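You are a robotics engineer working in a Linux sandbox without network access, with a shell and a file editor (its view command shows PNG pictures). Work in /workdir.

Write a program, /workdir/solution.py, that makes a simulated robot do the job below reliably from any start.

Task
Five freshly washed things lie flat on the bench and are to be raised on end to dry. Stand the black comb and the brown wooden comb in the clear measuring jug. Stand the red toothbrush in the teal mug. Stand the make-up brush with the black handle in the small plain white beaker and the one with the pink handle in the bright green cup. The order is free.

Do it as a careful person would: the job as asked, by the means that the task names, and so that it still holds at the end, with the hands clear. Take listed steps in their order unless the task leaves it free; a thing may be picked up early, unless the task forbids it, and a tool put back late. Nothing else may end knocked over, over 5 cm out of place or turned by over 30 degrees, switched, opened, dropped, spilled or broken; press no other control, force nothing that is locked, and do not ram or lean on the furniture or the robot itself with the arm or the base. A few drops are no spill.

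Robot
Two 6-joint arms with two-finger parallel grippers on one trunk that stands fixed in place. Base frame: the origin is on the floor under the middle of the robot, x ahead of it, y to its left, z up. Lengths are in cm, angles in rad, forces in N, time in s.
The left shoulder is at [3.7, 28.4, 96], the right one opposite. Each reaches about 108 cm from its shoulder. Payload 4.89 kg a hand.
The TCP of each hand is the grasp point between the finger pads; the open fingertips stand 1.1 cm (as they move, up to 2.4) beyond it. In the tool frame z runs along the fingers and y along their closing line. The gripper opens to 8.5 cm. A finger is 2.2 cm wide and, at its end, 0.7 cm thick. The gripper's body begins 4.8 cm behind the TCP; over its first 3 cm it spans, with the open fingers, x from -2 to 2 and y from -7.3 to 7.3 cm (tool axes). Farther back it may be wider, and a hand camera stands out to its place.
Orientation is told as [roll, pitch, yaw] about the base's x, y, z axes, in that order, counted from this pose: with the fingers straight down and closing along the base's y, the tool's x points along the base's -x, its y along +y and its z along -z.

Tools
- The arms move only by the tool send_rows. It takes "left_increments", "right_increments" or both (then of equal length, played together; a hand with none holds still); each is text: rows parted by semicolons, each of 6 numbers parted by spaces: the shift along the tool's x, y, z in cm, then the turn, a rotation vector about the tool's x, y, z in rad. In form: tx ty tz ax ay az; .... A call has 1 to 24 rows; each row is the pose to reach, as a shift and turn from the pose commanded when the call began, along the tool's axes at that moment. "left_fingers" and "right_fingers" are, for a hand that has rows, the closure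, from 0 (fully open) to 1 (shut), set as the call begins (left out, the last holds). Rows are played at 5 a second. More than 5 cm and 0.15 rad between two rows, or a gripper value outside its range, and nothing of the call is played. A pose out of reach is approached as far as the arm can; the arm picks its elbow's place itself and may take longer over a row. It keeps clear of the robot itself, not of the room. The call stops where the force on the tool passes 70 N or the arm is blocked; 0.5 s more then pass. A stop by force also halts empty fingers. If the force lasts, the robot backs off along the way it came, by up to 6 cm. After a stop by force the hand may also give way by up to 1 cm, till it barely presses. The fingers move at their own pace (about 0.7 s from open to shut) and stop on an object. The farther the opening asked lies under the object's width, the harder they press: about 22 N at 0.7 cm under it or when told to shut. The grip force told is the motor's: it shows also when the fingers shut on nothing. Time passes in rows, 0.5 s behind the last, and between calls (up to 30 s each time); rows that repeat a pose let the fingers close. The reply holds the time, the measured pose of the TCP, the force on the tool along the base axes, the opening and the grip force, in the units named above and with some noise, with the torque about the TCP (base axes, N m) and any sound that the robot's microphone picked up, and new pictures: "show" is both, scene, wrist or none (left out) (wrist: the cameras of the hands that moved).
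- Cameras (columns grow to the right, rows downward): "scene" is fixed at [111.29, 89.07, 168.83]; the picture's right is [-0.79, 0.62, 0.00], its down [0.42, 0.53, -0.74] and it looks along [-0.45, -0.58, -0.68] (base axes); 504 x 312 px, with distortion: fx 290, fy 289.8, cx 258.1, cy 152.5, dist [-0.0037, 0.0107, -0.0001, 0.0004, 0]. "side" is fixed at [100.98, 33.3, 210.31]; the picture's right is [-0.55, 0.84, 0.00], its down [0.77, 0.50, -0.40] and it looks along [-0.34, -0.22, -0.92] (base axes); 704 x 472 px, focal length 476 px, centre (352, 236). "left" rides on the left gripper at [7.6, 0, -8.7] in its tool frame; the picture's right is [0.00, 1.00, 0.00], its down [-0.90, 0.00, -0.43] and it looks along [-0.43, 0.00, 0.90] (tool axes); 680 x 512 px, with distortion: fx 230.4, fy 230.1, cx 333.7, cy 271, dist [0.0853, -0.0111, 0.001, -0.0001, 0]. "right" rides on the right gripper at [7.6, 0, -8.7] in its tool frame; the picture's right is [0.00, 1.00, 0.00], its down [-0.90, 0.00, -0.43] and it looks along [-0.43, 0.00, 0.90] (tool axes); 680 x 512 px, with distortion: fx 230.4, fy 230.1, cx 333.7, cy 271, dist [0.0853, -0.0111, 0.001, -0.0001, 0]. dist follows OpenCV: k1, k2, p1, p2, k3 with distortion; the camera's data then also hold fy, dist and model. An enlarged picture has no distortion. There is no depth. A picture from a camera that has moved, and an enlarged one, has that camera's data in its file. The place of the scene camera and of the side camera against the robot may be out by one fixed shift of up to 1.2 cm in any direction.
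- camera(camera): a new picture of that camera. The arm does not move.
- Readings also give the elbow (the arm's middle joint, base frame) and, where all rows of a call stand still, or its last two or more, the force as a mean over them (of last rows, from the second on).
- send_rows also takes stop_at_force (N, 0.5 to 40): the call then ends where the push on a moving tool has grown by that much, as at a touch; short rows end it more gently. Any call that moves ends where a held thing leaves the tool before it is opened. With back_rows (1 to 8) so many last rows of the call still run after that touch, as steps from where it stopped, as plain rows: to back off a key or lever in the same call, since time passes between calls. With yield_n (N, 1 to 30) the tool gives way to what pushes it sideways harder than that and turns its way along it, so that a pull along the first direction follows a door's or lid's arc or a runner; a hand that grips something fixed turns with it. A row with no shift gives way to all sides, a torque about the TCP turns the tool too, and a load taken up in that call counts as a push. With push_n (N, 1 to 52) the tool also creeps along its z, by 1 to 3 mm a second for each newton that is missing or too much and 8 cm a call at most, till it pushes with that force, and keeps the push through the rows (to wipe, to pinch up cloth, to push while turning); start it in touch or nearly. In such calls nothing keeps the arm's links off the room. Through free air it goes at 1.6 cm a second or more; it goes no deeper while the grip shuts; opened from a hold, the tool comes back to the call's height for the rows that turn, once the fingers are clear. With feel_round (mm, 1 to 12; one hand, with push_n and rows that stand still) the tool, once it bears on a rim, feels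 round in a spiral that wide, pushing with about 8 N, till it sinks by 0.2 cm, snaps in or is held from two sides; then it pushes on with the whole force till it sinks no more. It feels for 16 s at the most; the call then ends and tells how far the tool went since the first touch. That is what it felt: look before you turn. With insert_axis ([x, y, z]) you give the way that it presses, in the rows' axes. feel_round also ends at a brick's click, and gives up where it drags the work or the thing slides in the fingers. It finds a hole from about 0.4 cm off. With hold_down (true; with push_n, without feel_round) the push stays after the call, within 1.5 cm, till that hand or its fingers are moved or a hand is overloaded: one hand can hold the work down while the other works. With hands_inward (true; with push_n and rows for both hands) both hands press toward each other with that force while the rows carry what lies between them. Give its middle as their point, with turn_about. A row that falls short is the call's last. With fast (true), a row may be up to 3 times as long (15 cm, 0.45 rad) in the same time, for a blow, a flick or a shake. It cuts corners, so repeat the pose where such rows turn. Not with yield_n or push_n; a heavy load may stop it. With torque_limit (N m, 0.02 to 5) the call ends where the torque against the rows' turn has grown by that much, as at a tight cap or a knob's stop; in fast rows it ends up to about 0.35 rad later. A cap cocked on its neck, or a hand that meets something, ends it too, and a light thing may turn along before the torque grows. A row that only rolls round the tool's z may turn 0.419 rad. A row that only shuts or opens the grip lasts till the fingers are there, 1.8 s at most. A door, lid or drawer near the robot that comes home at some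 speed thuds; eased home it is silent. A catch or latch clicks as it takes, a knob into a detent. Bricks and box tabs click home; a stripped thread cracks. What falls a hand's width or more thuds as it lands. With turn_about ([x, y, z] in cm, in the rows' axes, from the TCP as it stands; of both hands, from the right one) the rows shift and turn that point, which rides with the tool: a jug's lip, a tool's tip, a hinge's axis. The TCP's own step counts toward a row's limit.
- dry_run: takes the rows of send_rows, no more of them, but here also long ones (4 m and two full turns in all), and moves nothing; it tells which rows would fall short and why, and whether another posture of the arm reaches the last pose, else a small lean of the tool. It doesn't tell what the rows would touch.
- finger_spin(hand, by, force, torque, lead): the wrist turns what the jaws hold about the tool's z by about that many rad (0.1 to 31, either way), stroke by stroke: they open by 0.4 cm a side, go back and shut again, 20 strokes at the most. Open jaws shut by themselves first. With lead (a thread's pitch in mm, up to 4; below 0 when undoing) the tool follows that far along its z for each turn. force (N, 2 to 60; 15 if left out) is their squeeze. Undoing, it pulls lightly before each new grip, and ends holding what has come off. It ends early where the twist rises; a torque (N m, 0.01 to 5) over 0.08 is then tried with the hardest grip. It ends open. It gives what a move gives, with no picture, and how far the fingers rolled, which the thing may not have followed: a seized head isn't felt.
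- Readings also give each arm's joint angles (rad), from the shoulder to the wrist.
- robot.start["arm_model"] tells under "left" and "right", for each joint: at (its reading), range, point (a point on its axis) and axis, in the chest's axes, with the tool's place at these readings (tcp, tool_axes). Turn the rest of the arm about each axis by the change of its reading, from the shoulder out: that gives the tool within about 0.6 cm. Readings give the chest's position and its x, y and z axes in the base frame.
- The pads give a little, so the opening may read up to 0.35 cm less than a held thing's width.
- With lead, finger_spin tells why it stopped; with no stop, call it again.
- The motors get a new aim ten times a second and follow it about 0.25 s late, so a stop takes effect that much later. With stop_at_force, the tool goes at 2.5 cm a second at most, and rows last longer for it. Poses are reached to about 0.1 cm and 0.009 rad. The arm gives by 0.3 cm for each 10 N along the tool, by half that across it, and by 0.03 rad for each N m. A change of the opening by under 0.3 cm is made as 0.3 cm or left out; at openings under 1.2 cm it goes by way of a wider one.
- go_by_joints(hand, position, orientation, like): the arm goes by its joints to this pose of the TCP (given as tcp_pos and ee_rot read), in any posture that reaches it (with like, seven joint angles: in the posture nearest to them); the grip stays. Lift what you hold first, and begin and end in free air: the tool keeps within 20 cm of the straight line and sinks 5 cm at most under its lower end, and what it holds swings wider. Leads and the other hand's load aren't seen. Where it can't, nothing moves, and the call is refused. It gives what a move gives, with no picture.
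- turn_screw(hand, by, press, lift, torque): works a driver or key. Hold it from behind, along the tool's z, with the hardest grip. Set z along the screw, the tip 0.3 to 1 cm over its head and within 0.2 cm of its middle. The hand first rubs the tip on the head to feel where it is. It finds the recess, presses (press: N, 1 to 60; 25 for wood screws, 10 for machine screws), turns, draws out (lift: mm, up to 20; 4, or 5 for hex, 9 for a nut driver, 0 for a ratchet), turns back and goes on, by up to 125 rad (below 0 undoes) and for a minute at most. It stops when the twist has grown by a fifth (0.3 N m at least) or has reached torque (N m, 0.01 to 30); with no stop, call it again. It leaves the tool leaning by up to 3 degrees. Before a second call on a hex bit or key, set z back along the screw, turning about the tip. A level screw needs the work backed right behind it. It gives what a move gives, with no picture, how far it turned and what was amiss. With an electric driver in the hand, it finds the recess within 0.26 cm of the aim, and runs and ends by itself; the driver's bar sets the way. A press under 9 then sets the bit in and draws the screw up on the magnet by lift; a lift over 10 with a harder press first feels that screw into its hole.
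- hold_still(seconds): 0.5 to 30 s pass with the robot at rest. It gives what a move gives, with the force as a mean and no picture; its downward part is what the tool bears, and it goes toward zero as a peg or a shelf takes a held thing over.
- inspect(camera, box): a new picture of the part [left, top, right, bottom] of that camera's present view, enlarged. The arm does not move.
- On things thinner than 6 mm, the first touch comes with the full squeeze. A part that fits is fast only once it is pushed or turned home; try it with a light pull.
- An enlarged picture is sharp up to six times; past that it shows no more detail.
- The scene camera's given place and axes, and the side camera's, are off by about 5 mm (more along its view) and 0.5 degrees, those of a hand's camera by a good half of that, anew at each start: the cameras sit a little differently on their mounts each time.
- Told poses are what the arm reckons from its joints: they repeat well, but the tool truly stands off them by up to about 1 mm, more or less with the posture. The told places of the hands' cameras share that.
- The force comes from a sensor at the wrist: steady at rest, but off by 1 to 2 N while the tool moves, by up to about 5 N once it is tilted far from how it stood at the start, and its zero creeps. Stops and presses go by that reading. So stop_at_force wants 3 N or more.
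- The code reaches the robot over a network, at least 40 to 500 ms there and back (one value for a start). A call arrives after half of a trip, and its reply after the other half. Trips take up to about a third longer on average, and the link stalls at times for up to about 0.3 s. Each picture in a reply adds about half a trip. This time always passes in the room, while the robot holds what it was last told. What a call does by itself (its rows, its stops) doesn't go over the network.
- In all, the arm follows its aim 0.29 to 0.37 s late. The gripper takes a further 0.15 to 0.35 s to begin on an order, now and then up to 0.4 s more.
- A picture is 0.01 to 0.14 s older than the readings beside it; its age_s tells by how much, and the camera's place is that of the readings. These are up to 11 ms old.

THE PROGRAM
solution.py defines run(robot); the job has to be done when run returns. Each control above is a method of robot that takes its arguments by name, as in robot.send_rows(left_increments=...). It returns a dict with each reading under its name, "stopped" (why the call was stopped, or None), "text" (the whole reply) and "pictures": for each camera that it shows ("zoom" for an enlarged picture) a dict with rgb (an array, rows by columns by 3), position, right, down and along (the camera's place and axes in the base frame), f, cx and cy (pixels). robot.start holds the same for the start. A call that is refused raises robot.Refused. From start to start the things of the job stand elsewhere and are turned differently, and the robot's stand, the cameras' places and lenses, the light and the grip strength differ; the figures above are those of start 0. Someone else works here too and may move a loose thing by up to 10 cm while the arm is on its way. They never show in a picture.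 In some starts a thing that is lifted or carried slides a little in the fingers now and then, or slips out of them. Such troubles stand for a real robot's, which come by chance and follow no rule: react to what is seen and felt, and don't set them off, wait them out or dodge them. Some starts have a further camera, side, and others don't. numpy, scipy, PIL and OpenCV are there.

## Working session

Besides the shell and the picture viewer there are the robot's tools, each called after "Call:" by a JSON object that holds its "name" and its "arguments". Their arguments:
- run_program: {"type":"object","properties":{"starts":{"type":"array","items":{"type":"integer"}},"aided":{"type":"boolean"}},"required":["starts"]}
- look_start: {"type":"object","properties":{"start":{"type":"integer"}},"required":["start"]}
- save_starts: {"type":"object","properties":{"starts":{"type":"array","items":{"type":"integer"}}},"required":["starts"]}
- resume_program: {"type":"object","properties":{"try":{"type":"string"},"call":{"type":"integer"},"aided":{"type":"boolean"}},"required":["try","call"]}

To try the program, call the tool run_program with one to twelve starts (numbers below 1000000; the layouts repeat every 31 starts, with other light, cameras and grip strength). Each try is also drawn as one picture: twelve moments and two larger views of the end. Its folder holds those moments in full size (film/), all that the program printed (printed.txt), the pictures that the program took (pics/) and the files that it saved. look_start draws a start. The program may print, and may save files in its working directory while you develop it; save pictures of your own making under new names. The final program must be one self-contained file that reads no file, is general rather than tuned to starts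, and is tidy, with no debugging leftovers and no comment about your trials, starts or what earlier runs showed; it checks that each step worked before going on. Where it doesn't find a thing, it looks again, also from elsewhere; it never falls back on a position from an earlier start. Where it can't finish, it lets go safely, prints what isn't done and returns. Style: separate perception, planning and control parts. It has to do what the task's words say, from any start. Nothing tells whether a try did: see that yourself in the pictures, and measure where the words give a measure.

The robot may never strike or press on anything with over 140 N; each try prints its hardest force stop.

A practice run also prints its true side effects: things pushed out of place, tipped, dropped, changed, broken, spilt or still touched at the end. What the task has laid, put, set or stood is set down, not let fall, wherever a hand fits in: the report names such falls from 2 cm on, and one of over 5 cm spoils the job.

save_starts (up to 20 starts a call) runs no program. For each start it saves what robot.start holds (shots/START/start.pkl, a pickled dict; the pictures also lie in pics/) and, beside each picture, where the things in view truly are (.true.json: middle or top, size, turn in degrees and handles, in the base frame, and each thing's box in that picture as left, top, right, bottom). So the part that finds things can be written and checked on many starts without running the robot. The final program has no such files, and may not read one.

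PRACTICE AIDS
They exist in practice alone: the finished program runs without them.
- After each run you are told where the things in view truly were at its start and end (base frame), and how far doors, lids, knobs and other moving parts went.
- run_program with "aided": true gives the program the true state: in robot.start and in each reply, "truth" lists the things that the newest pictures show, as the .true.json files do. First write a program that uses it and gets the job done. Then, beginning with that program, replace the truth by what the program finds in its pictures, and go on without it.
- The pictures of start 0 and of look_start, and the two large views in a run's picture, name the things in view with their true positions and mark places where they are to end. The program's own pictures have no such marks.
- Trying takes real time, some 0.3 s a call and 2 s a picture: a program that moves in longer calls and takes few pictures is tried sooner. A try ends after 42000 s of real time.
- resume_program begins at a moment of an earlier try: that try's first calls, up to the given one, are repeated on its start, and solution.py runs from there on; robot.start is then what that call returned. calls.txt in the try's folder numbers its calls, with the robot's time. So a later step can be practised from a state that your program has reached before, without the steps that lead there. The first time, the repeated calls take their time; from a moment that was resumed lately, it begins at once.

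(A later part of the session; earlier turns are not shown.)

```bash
        return np.max([arm.strain(goals.tool(load, height)) for height in (None, goals.entry)], 0) \\
            + arm.strain(arm.within_reach(backed(goals.tool(load), HOVER)))

    def crowding_there(goals):
        return obstacles.cost(arm, goals.tool(load), load.width + JAW_PLAY)

    def crowding_on_the_way(goals):
        down = np.array([goals.tool(load, height) for height in np.linspace(0, goals.entry, 5)])
        away = np.array([backed(goals.tool(load), distance) for distance in (3, 6, HOVER)])
        return obstacles.cost(arm, down, load.width, load).max(0) + obstacles.cost(arm, away, load.width + JAW_PLAY).max(0)

    for added, kept in ((strain, 300), (crowding_there, 40), (crowding_on_the_way, 1)):
        if not len(goals.cost):
            return None
        goals = replace(goals, cost=goals.cost + added(goals))
        goals = goals[np.argsort(goals.cost)[:min(kept, (goals.cost < HOPELESS).sum())]]
    return goals[0] if len(goals.cost) else None


# ---- How to take a thing -------------------------------------------------------------

def grasp_styles(thing, for_standing):
    """Rows of (grip's place, lean over the head, roll about the thing, camera's turn), and a cost of each."""
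    kind = thing.kind
    if abs(thing.pose[2, 0]) > 0.6:
        rolls = [0, 180] if kind.flat else np.arange(-180, 180, 30)
    else:
        rolls = [0] if kind.flat else [-18, -12, -6, 0, 6, 12, 18]
    if for_standing:
        grips, leans = kind.grips, [0, 12, 20, 28, 36, 44]
    else:
        grips = [x for x in np.arange(1.5, kind.length - 1.4, 1.5) if np.ptp(kind.width(x + np.array([-1.3, 0, 1.3]))) < 0.4]
        leans = [-45, -30, -15, 0, 15, 30, 45]
    rows = combos(grips, np.radians(leans), np.radians(rolls), [0, np.pi])
    grip, lean, roll, camera = rows.T
    cost = (roll / 0.17) ** 2 * (abs(thing.pose[2, 0]) <= 0.6)
    if for_standing:
        return rows, cost + ((lean - 0.48) / 0.3) ** 2 + 2.5 * (camera > 0)
    return rows, cost + (lean / 0.6) ** 2 + ((grip - kind.length / 2) / 5) ** 2


def grasp_poses(thing, styles, floor):
    """Tool poses that pinch a thing across its width, with the pads as far round it as the floor allows."""
    kind, (grip, lean, roll, camera) = thing.kind, styles.T
    along = thing.pose[:3, 0]
    side = thing.pose[:3, 1] * (1 if thing.pose[2, 2] > 0 else -1) if kind.flat else unit(np.cross(UP, along))
    axes = np.stack([along, side, np.cross(along, side)], -1) @ turn(roll[:, None] * [1, 0, 0]) \\
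        @ turn(lean[:, None] * [0, 1, 0]) @ TOOL_DOWN @ turn(camera[:, None] * UP)
    width = kind.width(grip)
    overhang = abs(axes[:, 2, 0]) * PAD_HALF_WIDTH + abs(axes[:, 2, 1]) * ((width + JAW_PLAY) / 2 + PAD_THICKNESS)
    depth = np.minimum((thing.point(grip)[:, 2] - floor - overhang) / np.maximum(-axes[:, 2, 2], 0.1), 1.0)
    half = PAD_HALF_WIDTH / np.cos(lean)
    covered = np.clip((depth + 0.2) / np.maximum(abs(np.sin(lean)), 1e-3), -half, half)
    centres = thing.point(grip + np.sign(lean) * (covered - half) / 2) + np.outer(np.mean(kind.edges(grip), 0), thing.pose[:3, 1])
    return frame(centres - axes[:, :, 2] * (fingertip(width) - depth)[:, None], axes)


def pinched(hand, thing, tool, grip):
    """The load that a thing makes once the pads have centred it between them."""
    kind, hold = thing.kind, np.linalg.inv(tool) @ thing.pose
    along = unit(hold[:3, 0] * [1, 0, 1])
    across = np.array([0, np.sign(hold[1, 1] if kind.flat else -along[0]), 0])
    foot = (hold[:3, 3] + grip * hold[:3, 0]) * [1, 0, 1] - grip * along - np.mean(kind.edges(grip)) * across
    return Load(hand, kind, frame(foot, np.stack([along, across, np.cross(along, across)], -1)), float(kind.width(grip)))


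@dataclass
class Plan:
    hand: str
    style: np.ndarray       # a row of grasp_styles
    for_standing: bool      # else the thing is only moved to a place with more room
    cost: float

    @property
    def grip(self):
        return self.style[0]

    def grasp(self, thing, floor):
        return grasp_poses(thing, self.style[None], floor)[0]


def plan_grasp(obstacles, arms, thing, goals, for_standing):
    """The hand and grasp that serve best both to take a thing and to bring it to a goal, or None."""
    floor = obstacles.scene.height
    styles, liking = grasp_styles(thing, for_standing)
    tools, widths = grasp_poses(thing, styles, floor), thing.kind.width(styles[:, 0])
    stages = np.array([backed(tools, distance) for distance in (0, 3, 6, HOVER)])
    plans = []
    for hand, arm in arms.items():
        cost = liking + arm.strain(stages[:2]).max(0) + 1e3 * (abs(arm.roll(stages[-1])) > ROLL_LIMIT)
        for width in np.unique(widths[cost < HOPELESS]):
            these = (widths == width) & (cost < HOPELESS)
            cost[these] += obstacles.cost(arm, arm.within_reach(stages[:, these]), width + JAW_PLAY).max(0)
        plans += [Plan(hand, styles[i], for_standing, cost[i]) for i in np.flatnonzero(cost < HOPELESS)]
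    best = None
    for plan in sorted(plans, key=lambda plan: plan.cost)[:24]:
        if best and plan.cost + goals.cost.min() + 1 > best.cost:
            break
        load = pinched(plan.hand, thing, plan.grasp(thing, floor), plan.grip)
        goal = plan_placing(obstacles, arms[plan.hand], load, goals)
        if goal and plan.cost + goal.cost < (best.cost if best else HOPELESS):
            best = replace(plan, cost=plan.cost + goal.cost)
    return best


def plan_move(scene, arms, kind, detours):
    """The best way to go on with a thing: straight to its vessel, or first to a place with more room."""
    thing, obstacles = scene.things[kind], Obstacles(scene, kind)
    direct = plan_grasp(obstacles, arms, thing, standing_goals(kind, scene.vessels[kind.vessel]), True)
    margin = DETOUR * (1 + detours)
    if direct and direct.cost < margin + 3:
        return direct
    detour = plan_grasp(obstacles, arms, thing, lying_goals(obstacles, kind, thing.middle), False)
    return detour if not direct or (detour and detour.cost + margin < direct.cost) else direct


# ---- Where to look from --------------------------------------------------------------

def plan_look(obstacles, arm, target, screens, eyes=()):
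    """A roomy tool pose whose camera sees a point past the screening spheres, from none of the given eyes; and its cost."""
    bearing, pitch, distance, roll = combos(np.radians(np.arange(0, 360, 20)), np.radians([38, 52, 66, 80]),
                                            [28, 35, 43], [-1.5, 0, 1.5]).T
    sight = heading(bearing) * np.cos(pitch)[:, None] - UP * np.sin(pitch)[:, None]
    eye = target - distance[:, None] * sight
    poses = arm.poses(eye - CAMERA_PLACE[2] * sight, sight, roll)
    poses = shifted(poses, eye - transform(poses, CAMERA_PLACE[None])[:, 0])
    cost = arm.strain(poses) + ((pitch - 0.95) / 0.4) ** 2 + (distance - 28) / 8 + 0.2 * abs(roll)
    for used in eyes:
        cost += 12 * np.exp(-(np.linalg.norm(eye - used, axis=1) / 16) ** 2)
    good = np.argsort(cost)[:200]
    poses, cost = poses[good], cost[good]
    for spheres in (carried(poses, hand_spheres(JAW_MAX)), arm.spheres(poses)):
        cost += obstacles.crowding(spheres + [0, 0, 0, 2.5])
    if len(screens):
        lines = chain(eye[good], target - 7 * sight[good], 0, 12)[..., :3]
        gaps = (cdist(lines.reshape(-1, 3), screens[:, :3]) - screens[:, 3]).reshape(len(good), -1).min(1)
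        cost += 6 * ramp(gaps, 5, 0)
    return poses[np.argmin(cost)], cost.min()
''')
with Ed('p4_control') as e:
    e.between("    def picture(","    def play(",'''    def pictures(self, hands):
        self.play({hand: self.pose(hand)[None] for hand in hands}, show="wrist")
        return self.reading

''')
    e.rep("""    def move(self, hand, pose, pace, **options):
        return self.follow({hand: [pose]}, pace, **options)

    def set_jaws(self, hand, opening):
        self.play(""","""    def move(self, hand, pose, pace, **options):
        return self.follow({hand: [pose]}, pace, **options)

    def set_jaws(self, hand, opening):
        if abs(self.opening(hand) - opening) > 0.25:
            self.play(""")
    e.rep("def paced(",'''class Setback(Exception):
    """A step did not work out."""


def paced(''')
E
cat > src/p5_job.py <<'E'

# ======================================================================================
# The job
# ======================================================================================

def look_pose(x, y, z, tilt=0.0, yaw=0.0):
    return frame([x, y, z], turn([0, -tilt, 0]) @ turn(yaw * UP) @ TOOL_DOWN)


SURVEY = (
    {"left": look_pose(68, 10, 120), "right": look_pose(68, -62, 120)},
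    {"left": look_pose(68, 36, 120), "right": look_pose(68, -36, 120)},
    {"left": look_pose(68, 62, 120), "right": look_pose(68, -10, 120)},
    {"left": look_pose(89, 52, 116, 0.35, -1.57), "right": look_pose(86, -11, 116, 0.4, 1.57)},
    {"left": look_pose(87, 15, 116, 0.4, -1.57), "right": look_pose(89, -48, 116, 0.35, 1.57)},
)
PARKED = {"left": look_pose(55, 58, 122), "right": look_pose(55, -58, 122)}
MOST_TRIES = 6              # for each thing
MOST_LOOKS = 4              # for each approach


def other(hand):
    return HANDS[1 - HANDS.index(hand)]


class Job:
    def __init__(self, robot):
        self.hands = Hands(robot)
        self.arms = {hand: Arm(robot.start, hand) for hand in HANDS}
        self.mounts = {}        # of the cameras
        self.scene = None
        self.load = None
        self.felt = False       # whether a hand has felt the bench's height
        self.places = {}        # over which each thing was last known to be

    # ---- Getting about ----

    def body(self, hand):
        return body_spheres(self.arms[hand], self.hands.pose(hand), self.hands.opening(hand))

    def obstacles(self, hand, more=()):
        return Obstacles(self.scene, None, [body + [0, 0, 0, 2.0] for body in (self.body(other(hand)), *more)])

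    def way(self, hand, goal):
        load = self.load if self.load and self.load.hand == hand else None
        return route(self.obstacles(hand), self.arms[hand], self.hands.pose(hand), goal, self.hands.opening(hand), load)

    def travel(self, hand, goal):
        if self.hands.distance(hand, goal) < 0.3 and np.allclose(self.hands.pose(hand)[:3, :3], goal[:3, :3], atol=0.02):
            return
        path, crowding = self.way(hand, goal)
        if crowding > 2: print('  crowded way', hand, round(crowding, 1))  #DEV
        if crowding > HOPELESS:
            raise Setback(f"the {hand} hand has no clear way")
        arrived = self.hands.follow({hand: path}, LADEN if self.load and self.load.hand == hand else FREE)
        self.check_grip()
        if not arrived:
            raise Setback(f"the {hand} hand was held up: {self.hands.reading['stopped']}")

    def feel(self, hand, poses, pace=CAREFUL, force=BUMP):
        """Move with a light touch; tell whether the hand got through."""
        arrived = self.hands.follow({hand: poses}, pace, stop_at_force=force)
        self.check_grip()
        return arrived

    def check_grip(self):
        load = self.load
        if load:
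            self.places[load.kind] = Thing(load.kind, self.hands.pose(load.hand) @ load.hold).middle
            if self.hands.opening(load.hand) < min(0.5 * load.width, 0.25):
                self.load = None
                note('slip', hand=load.hand, kind=load.kind)  #DEV
                raise Setback("it slipped out of the fingers")

    def withdraw(self, hand):
        """Draw an empty hand back along its fingers."""
        pose = self.hands.pose(hand)
        self.hands.move(hand, self.arms[hand].within_reach(backed(pose, 2.5)), CAREFUL)
        self.hands.move(hand, self.arms[hand].within_reach(backed(pose, HOVER)), LADEN)

    def park(self):
        for hand in sorted(HANDS, key=lambda hand: self.hands.distance(hand, PARKED[hand])):
            self.travel(hand, PARKED[hand])
            self.hands.set_jaws(hand, JAW_MAX)

    # ---- Looking ----

    def look(self, *hands):
        reading = self.hands.pictures(hands)
        note('look', hands=hands, scene=self.scene, load=self.load)  #DEV
        self.check_grip()
        views = [View(reading, hand, self.mounts[hand]) for hand in hands]
        for view, hand in zip(views, hands):
            view.mask(self.body(other(hand)), 0.2)
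        return views

    def look_around(self, place, hands=HANDS, count=3):
        """Near views of a place from several sides, taken by whichever of the given hands gets there best."""
        views = []
        for _ in range(count):
            eyes = [view.eye for view in views]
            options = {hand: plan_look(self.obstacles(hand), self.arms[hand], place, self.body(other(hand)), eyes) for hand in hands}
            hand = min(options, key=lambda hand: options[hand][1])
            if options[hand][1] < HOPELESS:
                self.travel(hand, options[hand][0])
                views += self.look(hand)
        return views

    def sweep(self):
        """Views of the whole bench from above."""
        readings = [] if self.mounts else [self.hands.reading]
        for poses in SURVEY:
            self.hands.follow({hand: [pose] for hand, pose in poses.items()}, FREE)
            readings.append(self.hands.pictures(HANDS))
            note('sweep')  #DEV
        self.hands.follow({hand: [pose] for hand, pose in PARKED.items()}, FREE)
        self.mounts = self.mounts or {hand: camera_mount(readings, hand) for hand in HANDS}
        return [View(reading, hand, self.mounts[hand]) for reading in readings[-len(SURVEY):] for hand in HANDS]

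    def survey(self):
        """Find all vessels and things anew; what does not show clearly is looked for from nearer."""
        if self.scene:
            self.park()
        views = self.sweep()
        if not self.scene:
            height = bench_height(views)
            self.scene = Scene(height, bench_outline(views, height))
        scene = self.scene
        scene.take_in(views)
        scene.map_clutter(views)
        print('survey', round(scene.height, 2), [round(v.score, 2) for v in scene.vessels.values()], [(k.name[:7], round(t.score, 2), int(scene.stands(k))) for k, t in scene.things.items()])  #DEV
        for kind in THINGS:
            thing = scene.things.get(kind)
            if kind in self.places and not scene.stands(kind) and not (thing and thing.score > CLEARLY_SEEN):
                place = (thing.middle if thing else self.places[kind]) * [1, 1, 0] + scene.height * UP
                scene.seek_fallen(self.look_around(place + 3 * UP) or views, kind, place)
                print('  fallen', kind.name, kind in scene.things and (scene.things[kind].score, scene.things[kind].middle.round(1), scene.things[kind].pose[:3, 0].round(2)))  #DEV
                self.park()
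        if scene.missing():
            for place in scene.spread():
                views += self.look_around(place, count=2)
                self.park()
            scene.take_in(views, scene.missing())
        self.places.update({kind: thing.middle for kind, thing in scene.things.items()})

    def sight(self, hand, thing):
        """Where a thing is now, as a hand's camera shows it."""
        scene, views = self.scene, self.look(hand)
        vessels = scene.vessels.values()
        fits = [best_of([refit_lying(views, thing, vessels)], min(LYING_SEEN, 0.7 * thing.score))]
        if not fits[0] or fits[0].score < CLEARLY_SEEN or fits[0].offset(thing) > 1:
            middle = thing.middle[:2]
            fits.append(best_of([find_lying(views, thing.kind, scene.height, vessels, middle - SEARCH, middle + SEARCH)], CLEARLY_SEEN))
        seen = scene.note_thing(thing.kind, fits, 0)
        if not seen:
            raise Setback("it is no longer where it was")
        self.places[thing.kind] = seen.middle
        if seen.offset(thing) > 0.8 or seen.score < 0.7: print('  sight', round(seen.score, 2), round(seen.offset(thing), 1))  #DEV
        return seen

    # ---- Taking ----

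    def approach(self, kind, detours):
        """Bring a hand's open pads round a thing, following it if it is moved; give the plan."""
        hands, scene = self.hands, self.scene
        for _ in range(MOST_LOOKS):
            thing, plan = scene.things[kind], plan_move(scene, self.arms, kind, detours)
            if not plan:
                raise Setback("no hand can get at it")
            if plan.cost > 12 or not plan.for_standing: print('  plan', kind.name, plan.hand, plan.style.round(2), plan.for_standing, round(plan.cost))  #DEV
            hand = plan.hand
            self.travel(other(hand), PARKED[other(hand)])
            hands.set_jaws(hand, kind.width(plan.grip) + JAW_PLAY)
            self.travel(hand, self.arms[hand].within_reach(backed(plan.grasp(thing, scene.height), HOVER)))
            seen = self.sight(hand, thing)
            if seen.offset(thing) > 1.5:
                continue
            grasp = plan.grasp(seen, scene.height)
            hands.move(hand, backed(grasp, 4), LADEN)
            try:
                if self.feel(hand, [shifted(grasp, UP)]) and self.sight(hand, seen).offset(seen) < 1.2:
                    return plan
            except Setback:
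                self.withdraw(hand)
                raise
            self.withdraw(hand)
        raise Setback("the hand did not get round it")

    def touch_down(self, plan, kind):
        """Lower the pads until they rest beside a thing; the first touch tells the bench's true height."""
        hands, scene, hand = self.hands, self.scene, plan.hand
        thing = scene.things[kind]
        grasp = plan.grasp(thing, scene.height)
        if lowest_pad(grasp, hands.opening(hand)) > scene.height + 0.4:
            self.feel(hand, [grasp], CREEP, TOUCH)
            return
        hands.move(hand, shifted(grasp, (0.5 if self.felt else 0.9) * UP), CAREFUL)
        if self.feel(hand, [shifted(grasp, -(0.4 if self.felt else 1.2) * UP)], CREEP, TOUCH):
            print('  no touch')  #DEV
            return
        rise = lowest_pad(hands.pose(hand), hands.opening(hand)) + 0.05 - scene.height
        if abs(rise) > 0.15 or not self.felt: print('  touch', round(rise, 2), round(scene.height + rise, 2))  #DEV
        if not self.felt or rise < 0:
            scene.raise_by(rise)
        self.felt = True
        hands.move(hand, shifted(hands.pose(hand), 0.14 * UP), CREEP)

    def take(self, kind, detours):
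        """Pinch a thing and lift it clear; give the plan."""
        hands, scene = self.hands, self.scene
        plan = self.approach(kind, detours)
        hand = plan.hand
        self.touch_down(plan, kind)
        hands.set_jaws(hand, 0)
        thing, pose = scene.things[kind], hands.pose(hand)
        load = pinched(hand, thing, pose, plan.grip)
        if not max(0.25, load.width - 0.7) < hands.opening(hand) < load.width + 0.7:
            print('  width', hands.opening(hand))  #DEV
            hands.set_jaws(hand, load.width + JAW_PLAY)
            self.withdraw(hand)
            raise Setback("the fingers missed it")
        self.load = load
        del scene.things[kind]
        self.feel(hand, [shifted(pose, 1.5 * UP)])
        for vessel in scene.vessels.values():
            if np.linalg.norm((thing.point(np.array([0, kind.length])) - vessel.centre), axis=1).min() < vessel.kind.base:
                self.feel(hand, [shifted(pose, (vessel.kind.height + OVER_RIM) * UP)])
        self.travel(hand, self.arms[hand].within_reach(shifted(hands.pose(hand), 3 * UP)))
        return plan

    # ---- Putting ----

    def post_watcher(self, goal):
        """Bring the idle hand's camera to where it sees the held thing go to its goal."""
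        load, watcher = self.load, other(self.load.hand)
        arm = self.arms[load.hand]
        over, there = goal.tool(load, goal.entry), goal.tool(load)
        poses = [*self.way(load.hand, over)[0][::8], over, there, backed(there, HOVER)]
        bodies = [body_spheres(arm, pose, load.width) for pose in poses]
        target = goal.pose[:3, 3] + (goal.entry - 1) * UP
        pose, cost = plan_look(self.obstacles(watcher, bodies), self.arms[watcher], target, np.vstack(bodies[-3:]))
        if cost > 8: print('  watcher', round(cost, 1))  #DEV
        if cost < HOPELESS:
            self.hands.set_jaws(watcher, JAW_MAX)
            self.travel(watcher, pose)

    def review(self):
        """Look at the held thing and its vessel; note how they are now and tell whether the plan still fits."""
        load, scene = self.load, self.scene
        views, tool = self.look(*HANDS), self.hands.pose(load.hand)
        held, vessel = Thing(load.kind, tool @ load.hold), scene.vessels[load.kind.vessel]
        seen = best_of([refit_held(views, load, tool, scene.vessels.values())], STANDING_SEEN)
        slide = seen.offset(held) if seen else 0.0
        if slide > 0.7:
            held, self.load = seen, replace(load, hold=np.linalg.inv(tool) @ seen.pose)
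        for view in views:
            view.mask(held.spheres(), 0.3)
        found = vessel_near(views, vessel)
        shift = np.linalg.norm(found.centre - vessel.centre) if found else np.inf
        self.log += f" [{seen.score if seen else 0:.2f} {slide:.1f} v{found.score if found else 0:.2f} {shift:.1f}]"  #DEV
        return slide < 2.5, shift < 1.2

    def refind_vessel(self):
        kind = self.load.kind.vessel
        vessel = self.scene.vessels[kind]
        views = self.look_around(vessel.centre + vessel.kind.height / 2 * UP, [other(self.load.hand)])
        self.scene.seek_vessel(views, kind)
        if kind not in self.scene.vessels:
            raise Setback(f"the {kind.name} is no longer where it was")
        print('  vessel moved', (self.scene.vessels[kind].centre - vessel.centre).round(1), self.scene.vessels[kind].score)  #DEV

    def insert(self):
        """Lower the held thing into its vessel, watching both; tell whether it got to the floor."""
        hand, kind = self.load.hand, self.load.kind
        goals = standing_goals(kind, self.scene.vessels[kind.vessel])
        goal = plan_placing(Obstacles(self.scene), self.arms[hand], self.load, goals)
        if not goal:
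            raise Setback("it cannot be stood up as it is held")
        self.post_watcher(goal)
        self.travel(hand, goal.tool(self.load, goal.entry))
        for height, deeper in ((goal.entry, goal.entry - OVER_RIM - 2), (goal.entry - OVER_RIM - 2, 0.8)):
            steady, unmoved = self.review()
            if not (steady and unmoved and self.feel(hand, [goal.tool(self.load, h) for h in (height, deeper)])):
                self.feel(hand, [shifted(self.hands.pose(hand), (goal.entry - deeper) * UP * (height < goal.entry or steady and unmoved))])
                if not unmoved:
                    self.refind_vessel()
                return False
        there = goal.tool(self.load)
        self.feel(hand, [shifted(there, 0.5 * UP)])
        self.feel(hand, [there], CREEP, TOUCH)
        return True

    def let_go(self):
        load, self.load = self.load, None
        self.scene.things[load.kind] = Thing(load.kind, self.hands.pose(load.hand) @ load.hold)
        self.hands.set_jaws(load.hand, load.width + JAW_PLAY)
        self.withdraw(load.hand)

    def lay_down(self):
        """Put the held thing flat on a free part of the bench."""
        load, hand = self.load, self.load.hand
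        self.travel(other(hand), PARKED[other(hand)])
        obstacles = self.obstacles(hand)
        goal = plan_placing(obstacles, self.arms[hand], load, lying_goals(obstacles, load.kind, self.places[load.kind]))
        if not goal:
            raise Setback("there is no room to lay it down")
        self.travel(hand, goal.tool(load, goal.entry))
        if self.feel(hand, [goal.tool(load, 0.8)]):
            self.feel(hand, [goal.tool(load, -0.2)], CREEP, TOUCH)
        self.let_go()
        self.scene.things[load.kind].score = 1.0

    def stand(self, kind):
        """Stand one thing in its vessel, and see that it stands."""
        scene, detours = self.scene, 0
        self.log = kind.name[:7]  #DEV
        while not self.take(kind, detours).for_standing:
            self.lay_down()
            detours += 1
            if detours > 2:
                raise Setback("it cannot be taken near its head")
        if not any(self.insert() for _ in range(MOST_LOOKS)):
            raise Setback("it did not go in")
        self.let_go()
        standing = find_standing(self.look(*HANDS), kind, scene.vessels[kind.vessel], scene.vessels.values())
        print(self.log, 'st %.2f' % (standing.score if standing else 0))  #DEV
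        if not scene.note_thing(kind, [standing], STANDING_SEEN):
            raise Setback("it does not show in its vessel")

    def free_hands(self):
        """Get rid of a load gently: on a free place if that can be done, else on whatever is under it."""
        if self.load:
            try:
                self.lay_down()
            except Setback:
                if self.load:
                    pose = self.hands.pose(self.load.hand)
                    self.hands.move(self.load.hand, shifted(pose, (self.scene.height - pose[2, 3]) * UP), CAREFUL, stop_at_force=TOUCH)
                    self.let_go()

    def work(self):
        """Stand up what can be stood up, until a survey finds nothing more to do."""
        tries, surveyed = dict.fromkeys(THINGS, 0), False
        for _ in range(3 * MOST_TRIES * len(THINGS)):
            try:
                if not surveyed:
                    self.free_hands()
                    self.survey()
                    surveyed, fresh = True, True
                waiting = [kind for kind in THINGS if kind in self.scene.things and kind.vessel in self.scene.vessels
                           and not self.scene.stands(kind) and tries[kind] < MOST_TRIES]
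                if not waiting:
                    if fresh:
                        return
                    surveyed = False
                    continue
                kind, fresh = min(waiting, key=lambda kind: tries[kind] // 2), False
                tries[kind] += 1
                self.stand(kind)
            except Setback as setback:
                print(getattr(self, 'log', ''))  #DEV
                print(f"Setback: {setback}. Looking at the bench again.")
                surveyed = False


def run(robot):
    job = Job(robot)
    job.work()
    job.free_hands()
    job.park()
    undone = [kind for kind in THINGS if not job.scene.stands(kind)]
    for kind in undone:
        print(f"Not done: the {kind.name} is not seen standing in the {kind.vessel.name}.")
    if not undone:
        print("All five things are seen standing in their vessels.")
E
python3 - <<'E'
from ed import Ed
with Ed('p2_perception') as e:
    e.rep("    def seek_vessel(self, views, kind):",'''    def missing(self):
        return [kind for kind in VESSELS + THINGS if kind not in self.vessels and kind not in self.things]

    def spread(self):
        """Places spread along the near part of the bench."""
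        (near, right), (_, left) = self.outline.min(0), self.outline.max(0)
        return [np.array([near + 18, y, self.height]) for y in np.linspace(right + 18, left - 18, 5)]

    def take_in(self, views, kinds=VESSELS + THINGS):
        for kind in kinds:
            (self.seek_vessel if kind in VESSELS else self.seek_thing)(views, kind)

    def seek_vessel(self, views, kind):''')
    e.rep("def handle_angle(",'''def vessel_near(views, vessel):
    """The best fit of a vessel in the neighbourhood of its last place, or None."""
    centres = level_grid(0.8, vessel.centre[2], vessel.centre[:2] - 12, vessel.centre[:2] + 12).reshape(-1, 3)
    same = fit_vessel(views, vessel.kind, vessel.centre)
    moved = best_of([find_vessel(views, vessel.kind, centres)], same.score + 0.08)
    return best_of([same, moved], 0.6 * VESSEL_SEEN)


def handle_angle(''')
with Ed('p3_planning') as e:
    e.rep("def pinched(",'''def lowest_pad(tool, opening):
    corners = combos([-PAD_HALF_WIDTH, PAD_HALF_WIDTH], np.array([-1, 1]) * (opening / 2 + PAD_THICKNESS), [fingertip(opening)])
    return transform(tool, corners)[:, 2].min()


def pinched(''')
E
sed -i 's/(Thing,Vessel,Scene))/(Thing,Vessel,Scene,Load))/' devlog.py
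cat > t5.py <<'E'
exec(open('t4.py').read().split("if __name__=='__main__':\n    ims")[0])
def true_scene(s):
    th=layout_truth(s)
    h,ol,room=pickle.load(open('runs/005_start38/clutter.pkl','rb'))
    d=th['black brush']['xy']-layout_truth(7)['black brush']['xy'];off=np.rint(d*2).astype(int)
    sc=Scene(86.,ol+d);sc.room=np.roll(room.astype(float),tuple(off),(0,1));sc.room[:off[0]]=9
    for n,k in VN.items():
        if n in th: sc.vessels[k]=Vessel(k,np.r_[th[n]['xy'],86],th[n]['yaw'])
    for n,k in TN.items():
        sc.things[k]=Thing(k,lying_poses(k,np.array([[*th[n]['xy'],86+k.level,th[n]['yaw'],k.slope]]),1)[0],1)
    return sc
start=pickle.load(open('shots/0/start.pkl','rb'));arms={h:Arm(start,h) for h in HANDS}
if __name__=='__main__':
  for s in (map(int,sys.argv[1:]) if sys.argv[1:] else range(31)):
    sc=true_scene(s);out=f'{s:2d}';t=time.time()
    for k in THINGS:
      for det in range(3):
        ob=Obstacles(sc,k);th=sc.things[k];v=sc.vessels[k.vessel]
        p=plan_move(sc,arms,k,det)
        if p is None: out+=' | NONE';break
        T=p.grasp(th,86);L=pinched(p.hand,th,T,p.grip)
        G=plan_placing(ob,arms[p.hand],L,standing_goals(k,v) if p.for_standing else lying_goals(ob,k,th.middle));P=G.tool(L);sc.things[k]=Thing(k,P@L.hold)
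        d=np.degrees;g=lambda X:ob.gaps(carried(X,hand_spheres(L.width+JAW_PLAY)))
        out+=f' | {p.hand[0]}{"" if p.for_standing else "RELAY"} {p.style[0]:.0f} a{d(p.style[1]):.0f} r{d(p.style[2]):.0f}{"B" if p.style[3] else ""} {p.cost-G.cost:.0f}+{G.cost:.0f} l{d(np.arccos(G.pose[2,0])):.0f} g{g(T):.1f}/{g(P):.1f}'
        if p.for_standing: break
    print(out,f'{time.time()-t:.0f}s')
E
python3 build.py; python3 t5.py 0 9 14 16 20 21 22 26
```

```text
1765 lines
 0 | r 10 a36 r12 4+5 l17 g1.4/1.1 | r 10 a28 r6 1+4 l20 g5.0/1.4 | r 13 a36 r0 1+2 l16 g5.0/2.0 | l 17 a36 r0 1+2 l13 g5.0/1.8 | l 18 a28 r0 1+3 l13 g5.0/2.8 3s
 9 | rRELAY 3 a15 r6 2+2 l89 g2.4/4.0 | r 10 a36 r0 1+5 l13 g4.2/1.1 | r 10 a36 r0 4+4 l20 g1.2/1.4 | r 13 a36 r0 1+2 l16 g5.0/2.0 | l 17 a36 r0 1+2 l13 g2.8/1.8 | l 20 a36 r0 1+2 l13 g5.0/2.6 3s
14 | rRELAY 4 a15 r6 3+3 l89 g1.8/2.6 | r 10 a36 r0 1+5 l13 g2.5/1.1 | r 10 a36 r6 3+4 l20 g1.6/1.4 | r 13 a20 r0 1+3 l16 g5.0/2.0 | l 17 a36 r0 1+2 l13 g5.0/1.8 | l 20 a36 r0 1+2 l13 g5.0/4.1 3s
16 | r 10 a36 r12 4+5 l17 g1.4/1.1 | r 10 a28 r6 1+4 l20 g5.0/1.4 | r 13 a28 r0 2+3 l16 g5.0/1.9 | lRELAY 8 a-15 r0B 1+1 l90 g5.0/5.0 | l 17 a20 r0 1+4 l13 g1.8/1.6 | l 20 a36 r0 1+2 l13 g5.0/4.1 3s
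20 | rRELAY 4 a-15 r6B 2+2 l89 g2.5/5.0 | l 10 a20 r12 3+6 l17 g2.9/1.1 | r 10 a28 r-6 2+4 l20 g2.1/1.4 | r 13 a36 r0 1+2 l16 g5.0/2.0 | r 17 a36 r0 1+2 l13 g2.8/1.8 | l 20 a36 r0 1+2 l13 g5.0/4.1 3s
21 | r 10 a36 r6 4+5 l17 g1.1/1.0 | r 10 a28 r6 1+4 l20 g4.5/1.4 | r 13 a36 r0 1+2 l16 g5.0/2.0 | lRELAY 12 a0 r0 1+1 l90 g4.2/4.6 | l 17 a36 r0 1+2 l13 g5.0/1.8 | l 20 a36 r0 1+2 l13 g5.0/3.5 3s
22 | rRELAY 6 a15 r6 2+3 l89 g2.0/3.2 | r 10 a36 r0 1+5 l13 g3.2/1.1 | r 10 a36 r6 2+4 l20 g2.5/1.4 | r 13 a28 r0 1+3 l16 g2.1/1.9 | lRELAY 8 a-15 r0B 1+2 l90 g5.0/3.3 | l 17 a36 r0 1+2 l13 g4.6/1.8 | l 20 a36 r0 1+2 l13 g5.0/4.1 4s
26 | rRELAY 2 a15 r6 3+3 l89 g2.1/5.0 | r 10 a28 r-6 1+5 l17 g3.0/1.1 | r 10 a36 r0 3+4 l20 g2.0/1.4 | r 13 a36 r0B 3+2 l16 g5.0/2.0 | l 17 a36 r0 1+2 l13 g3.3/1.8 | l 20 a28 r0 0+3 l13 g5.0/2.5 2s
```

```bash
cd /workdir && wc -l src/*.py solution.py && cat src/p0_base.py src/p1_models.py
```

```text
    66 src/p0_base.py
   220 src/p1_models.py
   652 src/p2_perception.py
   351 src/p3_planning.py
    72 src/p4_control.py
   375 src/p5_job.py
  1765 solution.py
  3501 total
"""Stand two combs, a toothbrush and two make-up brushes in their vessels.

Each thing is pinched near its head by a hand that leans over that head, turned
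upright, and set down handle first so that it leans on the vessel's rim.

Parts: descriptions, perception (hand cameras only), planning, control, the job.
Lengths are in cm and angles in rad; places are in the base frame.
"""
from dataclasses import dataclass, field, replace
from functools import cache, partial
from itertools import product

import cv2
import numpy as np
from scipy import ndimage
from scipy.spatial.distance import cdist
from scipy.spatial.transform import Rotation, Slerp

HANDS = ("left", "right")
UP = np.array([0.0, 0.0, 1.0])
TOOL_DOWN = np.diag([-1.0, 1.0, -1.0])


def unit(v):
    v = np.asarray(v, float)
    return v / np.maximum(np.linalg.norm(v, axis=-1, keepdims=True), 1e-9)


def heading(angle):
    """Level unit vectors at the given compass angles."""
    angle = np.asarray(angle, float)
    return np.stack([np.cos(angle), np.sin(angle), np.zeros_like(angle)], -1)


def turn(vector):
    """Rotation matrices of rotation vectors, of any leading shape."""
    vector = np.asarray(vector, float)
    return Rotation.from_rotvec(vector.reshape(-1, 3)).as_matrix().reshape(vector.shape + (3,))


def frame(position, axes):
    """4x4 poses from positions and 3x3 matrices whose columns are the axes."""
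    shape = np.broadcast_shapes(np.shape(position)[:-1], np.shape(axes)[:-2])
    pose = np.zeros(shape + (4, 4))
    pose[..., :3, :3], pose[..., :3, 3], pose[..., 3, 3] = axes, position, 1.0
    return pose


def transform(pose, points):
    """Points (n, 3) carried by poses (..., 4, 4), as (..., n, 3)."""
    return points @ np.swapaxes(pose[..., :3, :3], -1, -2) + pose[..., None, :3, 3]


def shifted(pose, offset):
    return frame(pose[..., :3, 3] + offset, pose[..., :3, :3])


def combos(*values):
    """Every combination of the given values, one per row."""
    return np.stack(np.meshgrid(*values, indexing="ij"), -1).reshape(-1, len(values))


def tool_pose(reading, hand):
    axes = Rotation.from_euler("xyz", reading[hand + "_ee_rot"]).as_matrix() @ TOOL_DOWN
    return frame(np.array(reading[hand + "_tcp_pos"], float), axes)


# ======================================================================================
# Descriptions: what the vessels, the things and the hand are like
# ======================================================================================

BENCH_HEIGHTS = np.arange(78.0, 94.0, 0.25)    # the bench top is measured within this range
AREA = np.array([[42.0, -92.0], [118.0, 88.0]])  # the level region that is searched
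RELIEF_CELL = 0.5


@dataclass(frozen=True)
class VesselKind:
    """An open cone. Radii are outer ones; a clear vessel has a handle and a spout."""
    name: str
    colour: str
    base: float
    rim: float
    height: float
    wall: float = 0.3
    floor: float = 0.5

    @property
    def clear(self):
        return self.colour == "tint"


JUG = VesselKind("clear measuring jug", "tint", 4.9, 5.95, 14.5, 0.25, 0.4)
MUG = VesselKind("teal mug", "teal", 3.0, 3.6, 10.0)
CUP = VesselKind("bright green cup", "green", 3.3, 4.0, 7.5)
BEAKER = VesselKind("white beaker", "white", 2.7, 3.2, 8.0)
VESSELS = (MUG, CUP, BEAKER, JUG)
JUG_HANDLE = np.array([[5.9, 13.0], [8.8, 13.0], [9.6, 12.4], [9.6, 3.0]])  # (radius, height)


@dataclass(frozen=True)
class ThingKind:
    """A long thing. Its own x runs from the handle's end (the foot) to the head."""
    name: str
    vessel: VesselKind
    outline: tuple      # (x, least y, greatest y) as it lies
    parts: tuple        # (from x, to x, colour); the first is the handle
    level: float        # height of its axis as it lies
    grips: tuple        # x of the places where it is pinched to be stood up
    slope: float = 0.0  # rise of its axis toward the head as it lies
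    flat: bool = False  # flat things show either face and need level jaws

    @property
    def length(self):
        return self.outline[-1][0]

    def edges(self, x):
        knots = np.array(self.outline)
        return np.interp(x, knots[:, 0], knots[:, 1]), np.interp(x, knots[:, 0], knots[:, 2])

    def width(self, x):
        low, high = self.edges(x)
        return high - low


def comb(name, colour, length, grips):
    half = length / 2
    outline = ((0, -1.4, 0.5), (half - 2, -1.4, -0.05), (half, -1.4, -0.45),
               (half + 0.1, -1.4, 1.4), (length, -1.4, 1.4))
    parts = ((0, half, colour), (half, length, colour))
    return ThingKind(name, JUG, outline, parts, 0.25, grips, flat=True)


def make_up_brush(name, colour, vessel):
    radii = ((0, 0.4), (8.4, 0.75), (10.9, 0.8), (13.0, 1.1), (14.3, 0.9), (14.8, 0.3))
    parts = ((0, 8.4, colour), (8.7, 10.6, "metal"), (10.9, 14.8, "hair"))
    return ThingKind(name, vessel, tuple((x, -r, r) for x, r in radii), parts, 0.9, (9.9,), 0.02)


def toothbrush(name, colour, vessel):
    radii = ((0, 0.4), (7, 0.7), (9.9, 0.58), (10, 0.3), (15.1, 0.3), (15.2, 0.55), (18, 0.55))
    parts = ((0, 10, colour), (10, 15.1, colour), (15.3, 18, "bristle"))
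    return ThingKind(name, vessel, tuple((x, -r, r) for x, r in radii), parts, 0.45, (13.0,))


THINGS = (      # short ones first: they are less in the way once they stand
    make_up_brush("black make-up brush", "black", BEAKER),
    make_up_brush("pink make-up brush", "pink", CUP),
    toothbrush("red toothbrush", "red", MUG),
    comb("black comb", "black", 19.0, (16.0, 17.2)),
    comb("brown comb", "brown", 24.0, (17.0, 18.5, 20.0)),
)


def chain(start, end, radius, count):
    """Spheres (x, y, z, radius) along a line; the ends may have a leading shape."""
    share = np.linspace(0, 1, count)[:, None]
    centres = np.asarray(start)[..., None, :] * (1 - share) + np.asarray(end)[..., None, :] * share
    return np.concatenate([centres, np.full(centres.shape[:-1] + (1,), radius)], -1)


def carried(poses, spheres):
    """Spheres of a moving frame at each of its poses."""
    centres = transform(poses, spheres[:, :3])
    return np.concatenate([centres, np.broadcast_to(spheres[:, 3:], centres.shape[:-1] + (1,))], -1)


@dataclass
class Vessel:
    kind: VesselKind
    centre: np.ndarray      # of its underside
    handle: float = 0.0     # compass angle of the handle
    score: float = 0.0

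    def fittings(self):
        """Spheres that fill the handle and the spout."""
        if not self.kind.clear:
            return np.zeros((0, 4))
        out = heading(self.handle)
        knots = self.centre + JUG_HANDLE[:, :1] * out + JUG_HANDLE[:, 1:] * UP
        spout = self.centre - self.kind.rim * out + (self.kind.height - 1.0) * UP
        return np.vstack([chain(knots[0], knots[1], 1.2, 3), chain(knots[2], knots[3], 1.2, 8),
                          np.r_[spout, 1.3]])

    def hides(self, eye, points):
        """Whether the vessel's wall stands between an eye above it and the points."""
        kind, place = self.kind, points - self.centre
        ray = (eye - points) * (kind.height - place[..., 2:]) / np.maximum(eye[2] - points[..., 2:], 0.1)
        nearest = np.clip(-(place * ray)[..., :2].sum(-1) / ((ray[..., :2] ** 2).sum(-1) + 1e-9), 0, 1)

        def outside(at):
            return np.hypot(at[..., 0], at[..., 1]) - kind.base - (kind.rim - kind.base) * at[..., 2] / kind.height

        crossed = np.where(outside(place) < 0, outside(place + ray) > -kind.wall,
                           np.minimum(outside(place + nearest[..., None] * ray), outside(place + ray)) < 0.2)
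        return crossed & (place[..., 2] < kind.height)

    @property
    def mouth(self):
        return self.centre + self.kind.height * UP


@dataclass
class Thing:
    kind: ThingKind
    pose: np.ndarray        # its own frame, with the origin at the foot
    score: float = 0.0

    def point(self, x):
        return self.pose[:3, 3] + np.multiply.outer(x, self.pose[:3, 0])

    @property
    def middle(self):
        return self.point(self.kind.length / 2)

    def spheres(self):
        return carried(self.pose, thing_spheres(self.kind))

    def coincides(self, other):
        """Whether most of it lies where another thing does."""
        return np.median(cdist(self.spheres()[:, :3], other.spheres()[:, :3]).min(1)) < 0.9

    def offset(self, other):
        """How far its ends lie from those of another sighting, at the most."""
        ends = np.array([0, self.kind.length])
        return float(np.linalg.norm(self.point(ends) - other.point(ends), axis=1).max())


@dataclass
class Load:
    """A thing in a hand."""
    hand: str
    kind: ThingKind
    hold: np.ndarray        # the thing's pose in the tool frame
    width: float            # between the pads

    def spheres(self):
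        return carried(self.hold, thing_spheres(self.kind))


def thing_spheres(kind):
    """Spheres that fill a thing, in its own frame."""
    x = np.linspace(0.4, kind.length - 0.4, int(kind.length))
    low, high = kind.edges(x)
    if kind.flat:
        return np.vstack([np.c_[x, y, 0 * x, 0 * x + 0.35] for y in (low + 0.3, high - 0.3)])
    return np.c_[x, 0 * x, 0 * x, high]


JAW_MAX = 8.5
PAD_HALF_WIDTH = 1.1
PAD_THICKNESS = 0.75
CAMERA_PLACE = np.array([7.6, 0, -8.7])
CAMERA_SPHERES = np.array([[8.3, 0, -10.0, 2.4], [6.5, 0, -12.0, 1.6], [4.5, 0, -13.0, 1.6]])


def fingertip(opening):
    """How far the fingertips stand beyond the TCP: they swing forward as the jaws shut."""
    return 1.1 + np.sqrt(5.75 ** 2 - (opening / 2 - 0.55) ** 2) - 4.4


def pad_spheres(opening):
    tip, y = fingertip(opening), (opening + PAD_THICKNESS) / 2
    centres = combos([-0.7, 0, 0.7], [-y, y], tip - np.array([0.4, 1.1, 1.9, 2.7]))
    return np.c_[centres, np.full(len(centres), 0.45)]


def gripper_spheres(opening):
    """Spheres that fill the gripper behind its pads, in the tool frame."""
    tip, half, shut = fingertip(opening), opening / 2, 1 - opening / JAW_MAX
    knuckle = (6.2 - 0.65 * shut ** 2, -8.8 + 2.4 * shut)
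    links = (((half + 0.8, tip - 1.8), (half + 0.9, tip - 3.6), 0.65, 0.3, 3),
             ((half + 1.0, tip - 4.4), (half + 2.5, tip - 5.1), 0.8, 0.6, 2),
             ((half + 2.6, tip - 5.3), knuckle, 0.85, 0.5, 5),
             ((half + 0.8, tip - 4.5), (1.6, -7.5), 0.9, 1.1, 4))
    parts = [chain([x, side * a[0], a[1]], [x, side * b[0], b[1]], radius, count)
             for a, b, radius, spread, count in links
             for side in (-1, 1) for x in (-spread, spread)]
    parts.append(chain([0, -3.2, -8.3], [0, 3.2, -8.3], 2.0, 4))
    parts.append(chain([0, 0, -11.0], [0, 0, -14.0], 3.9, 2))
    return np.vstack(parts)



def hand_spheres(opening):
    return np.vstack([pad_spheres(opening), gripper_spheres(opening), CAMERA_SPHERES])
```

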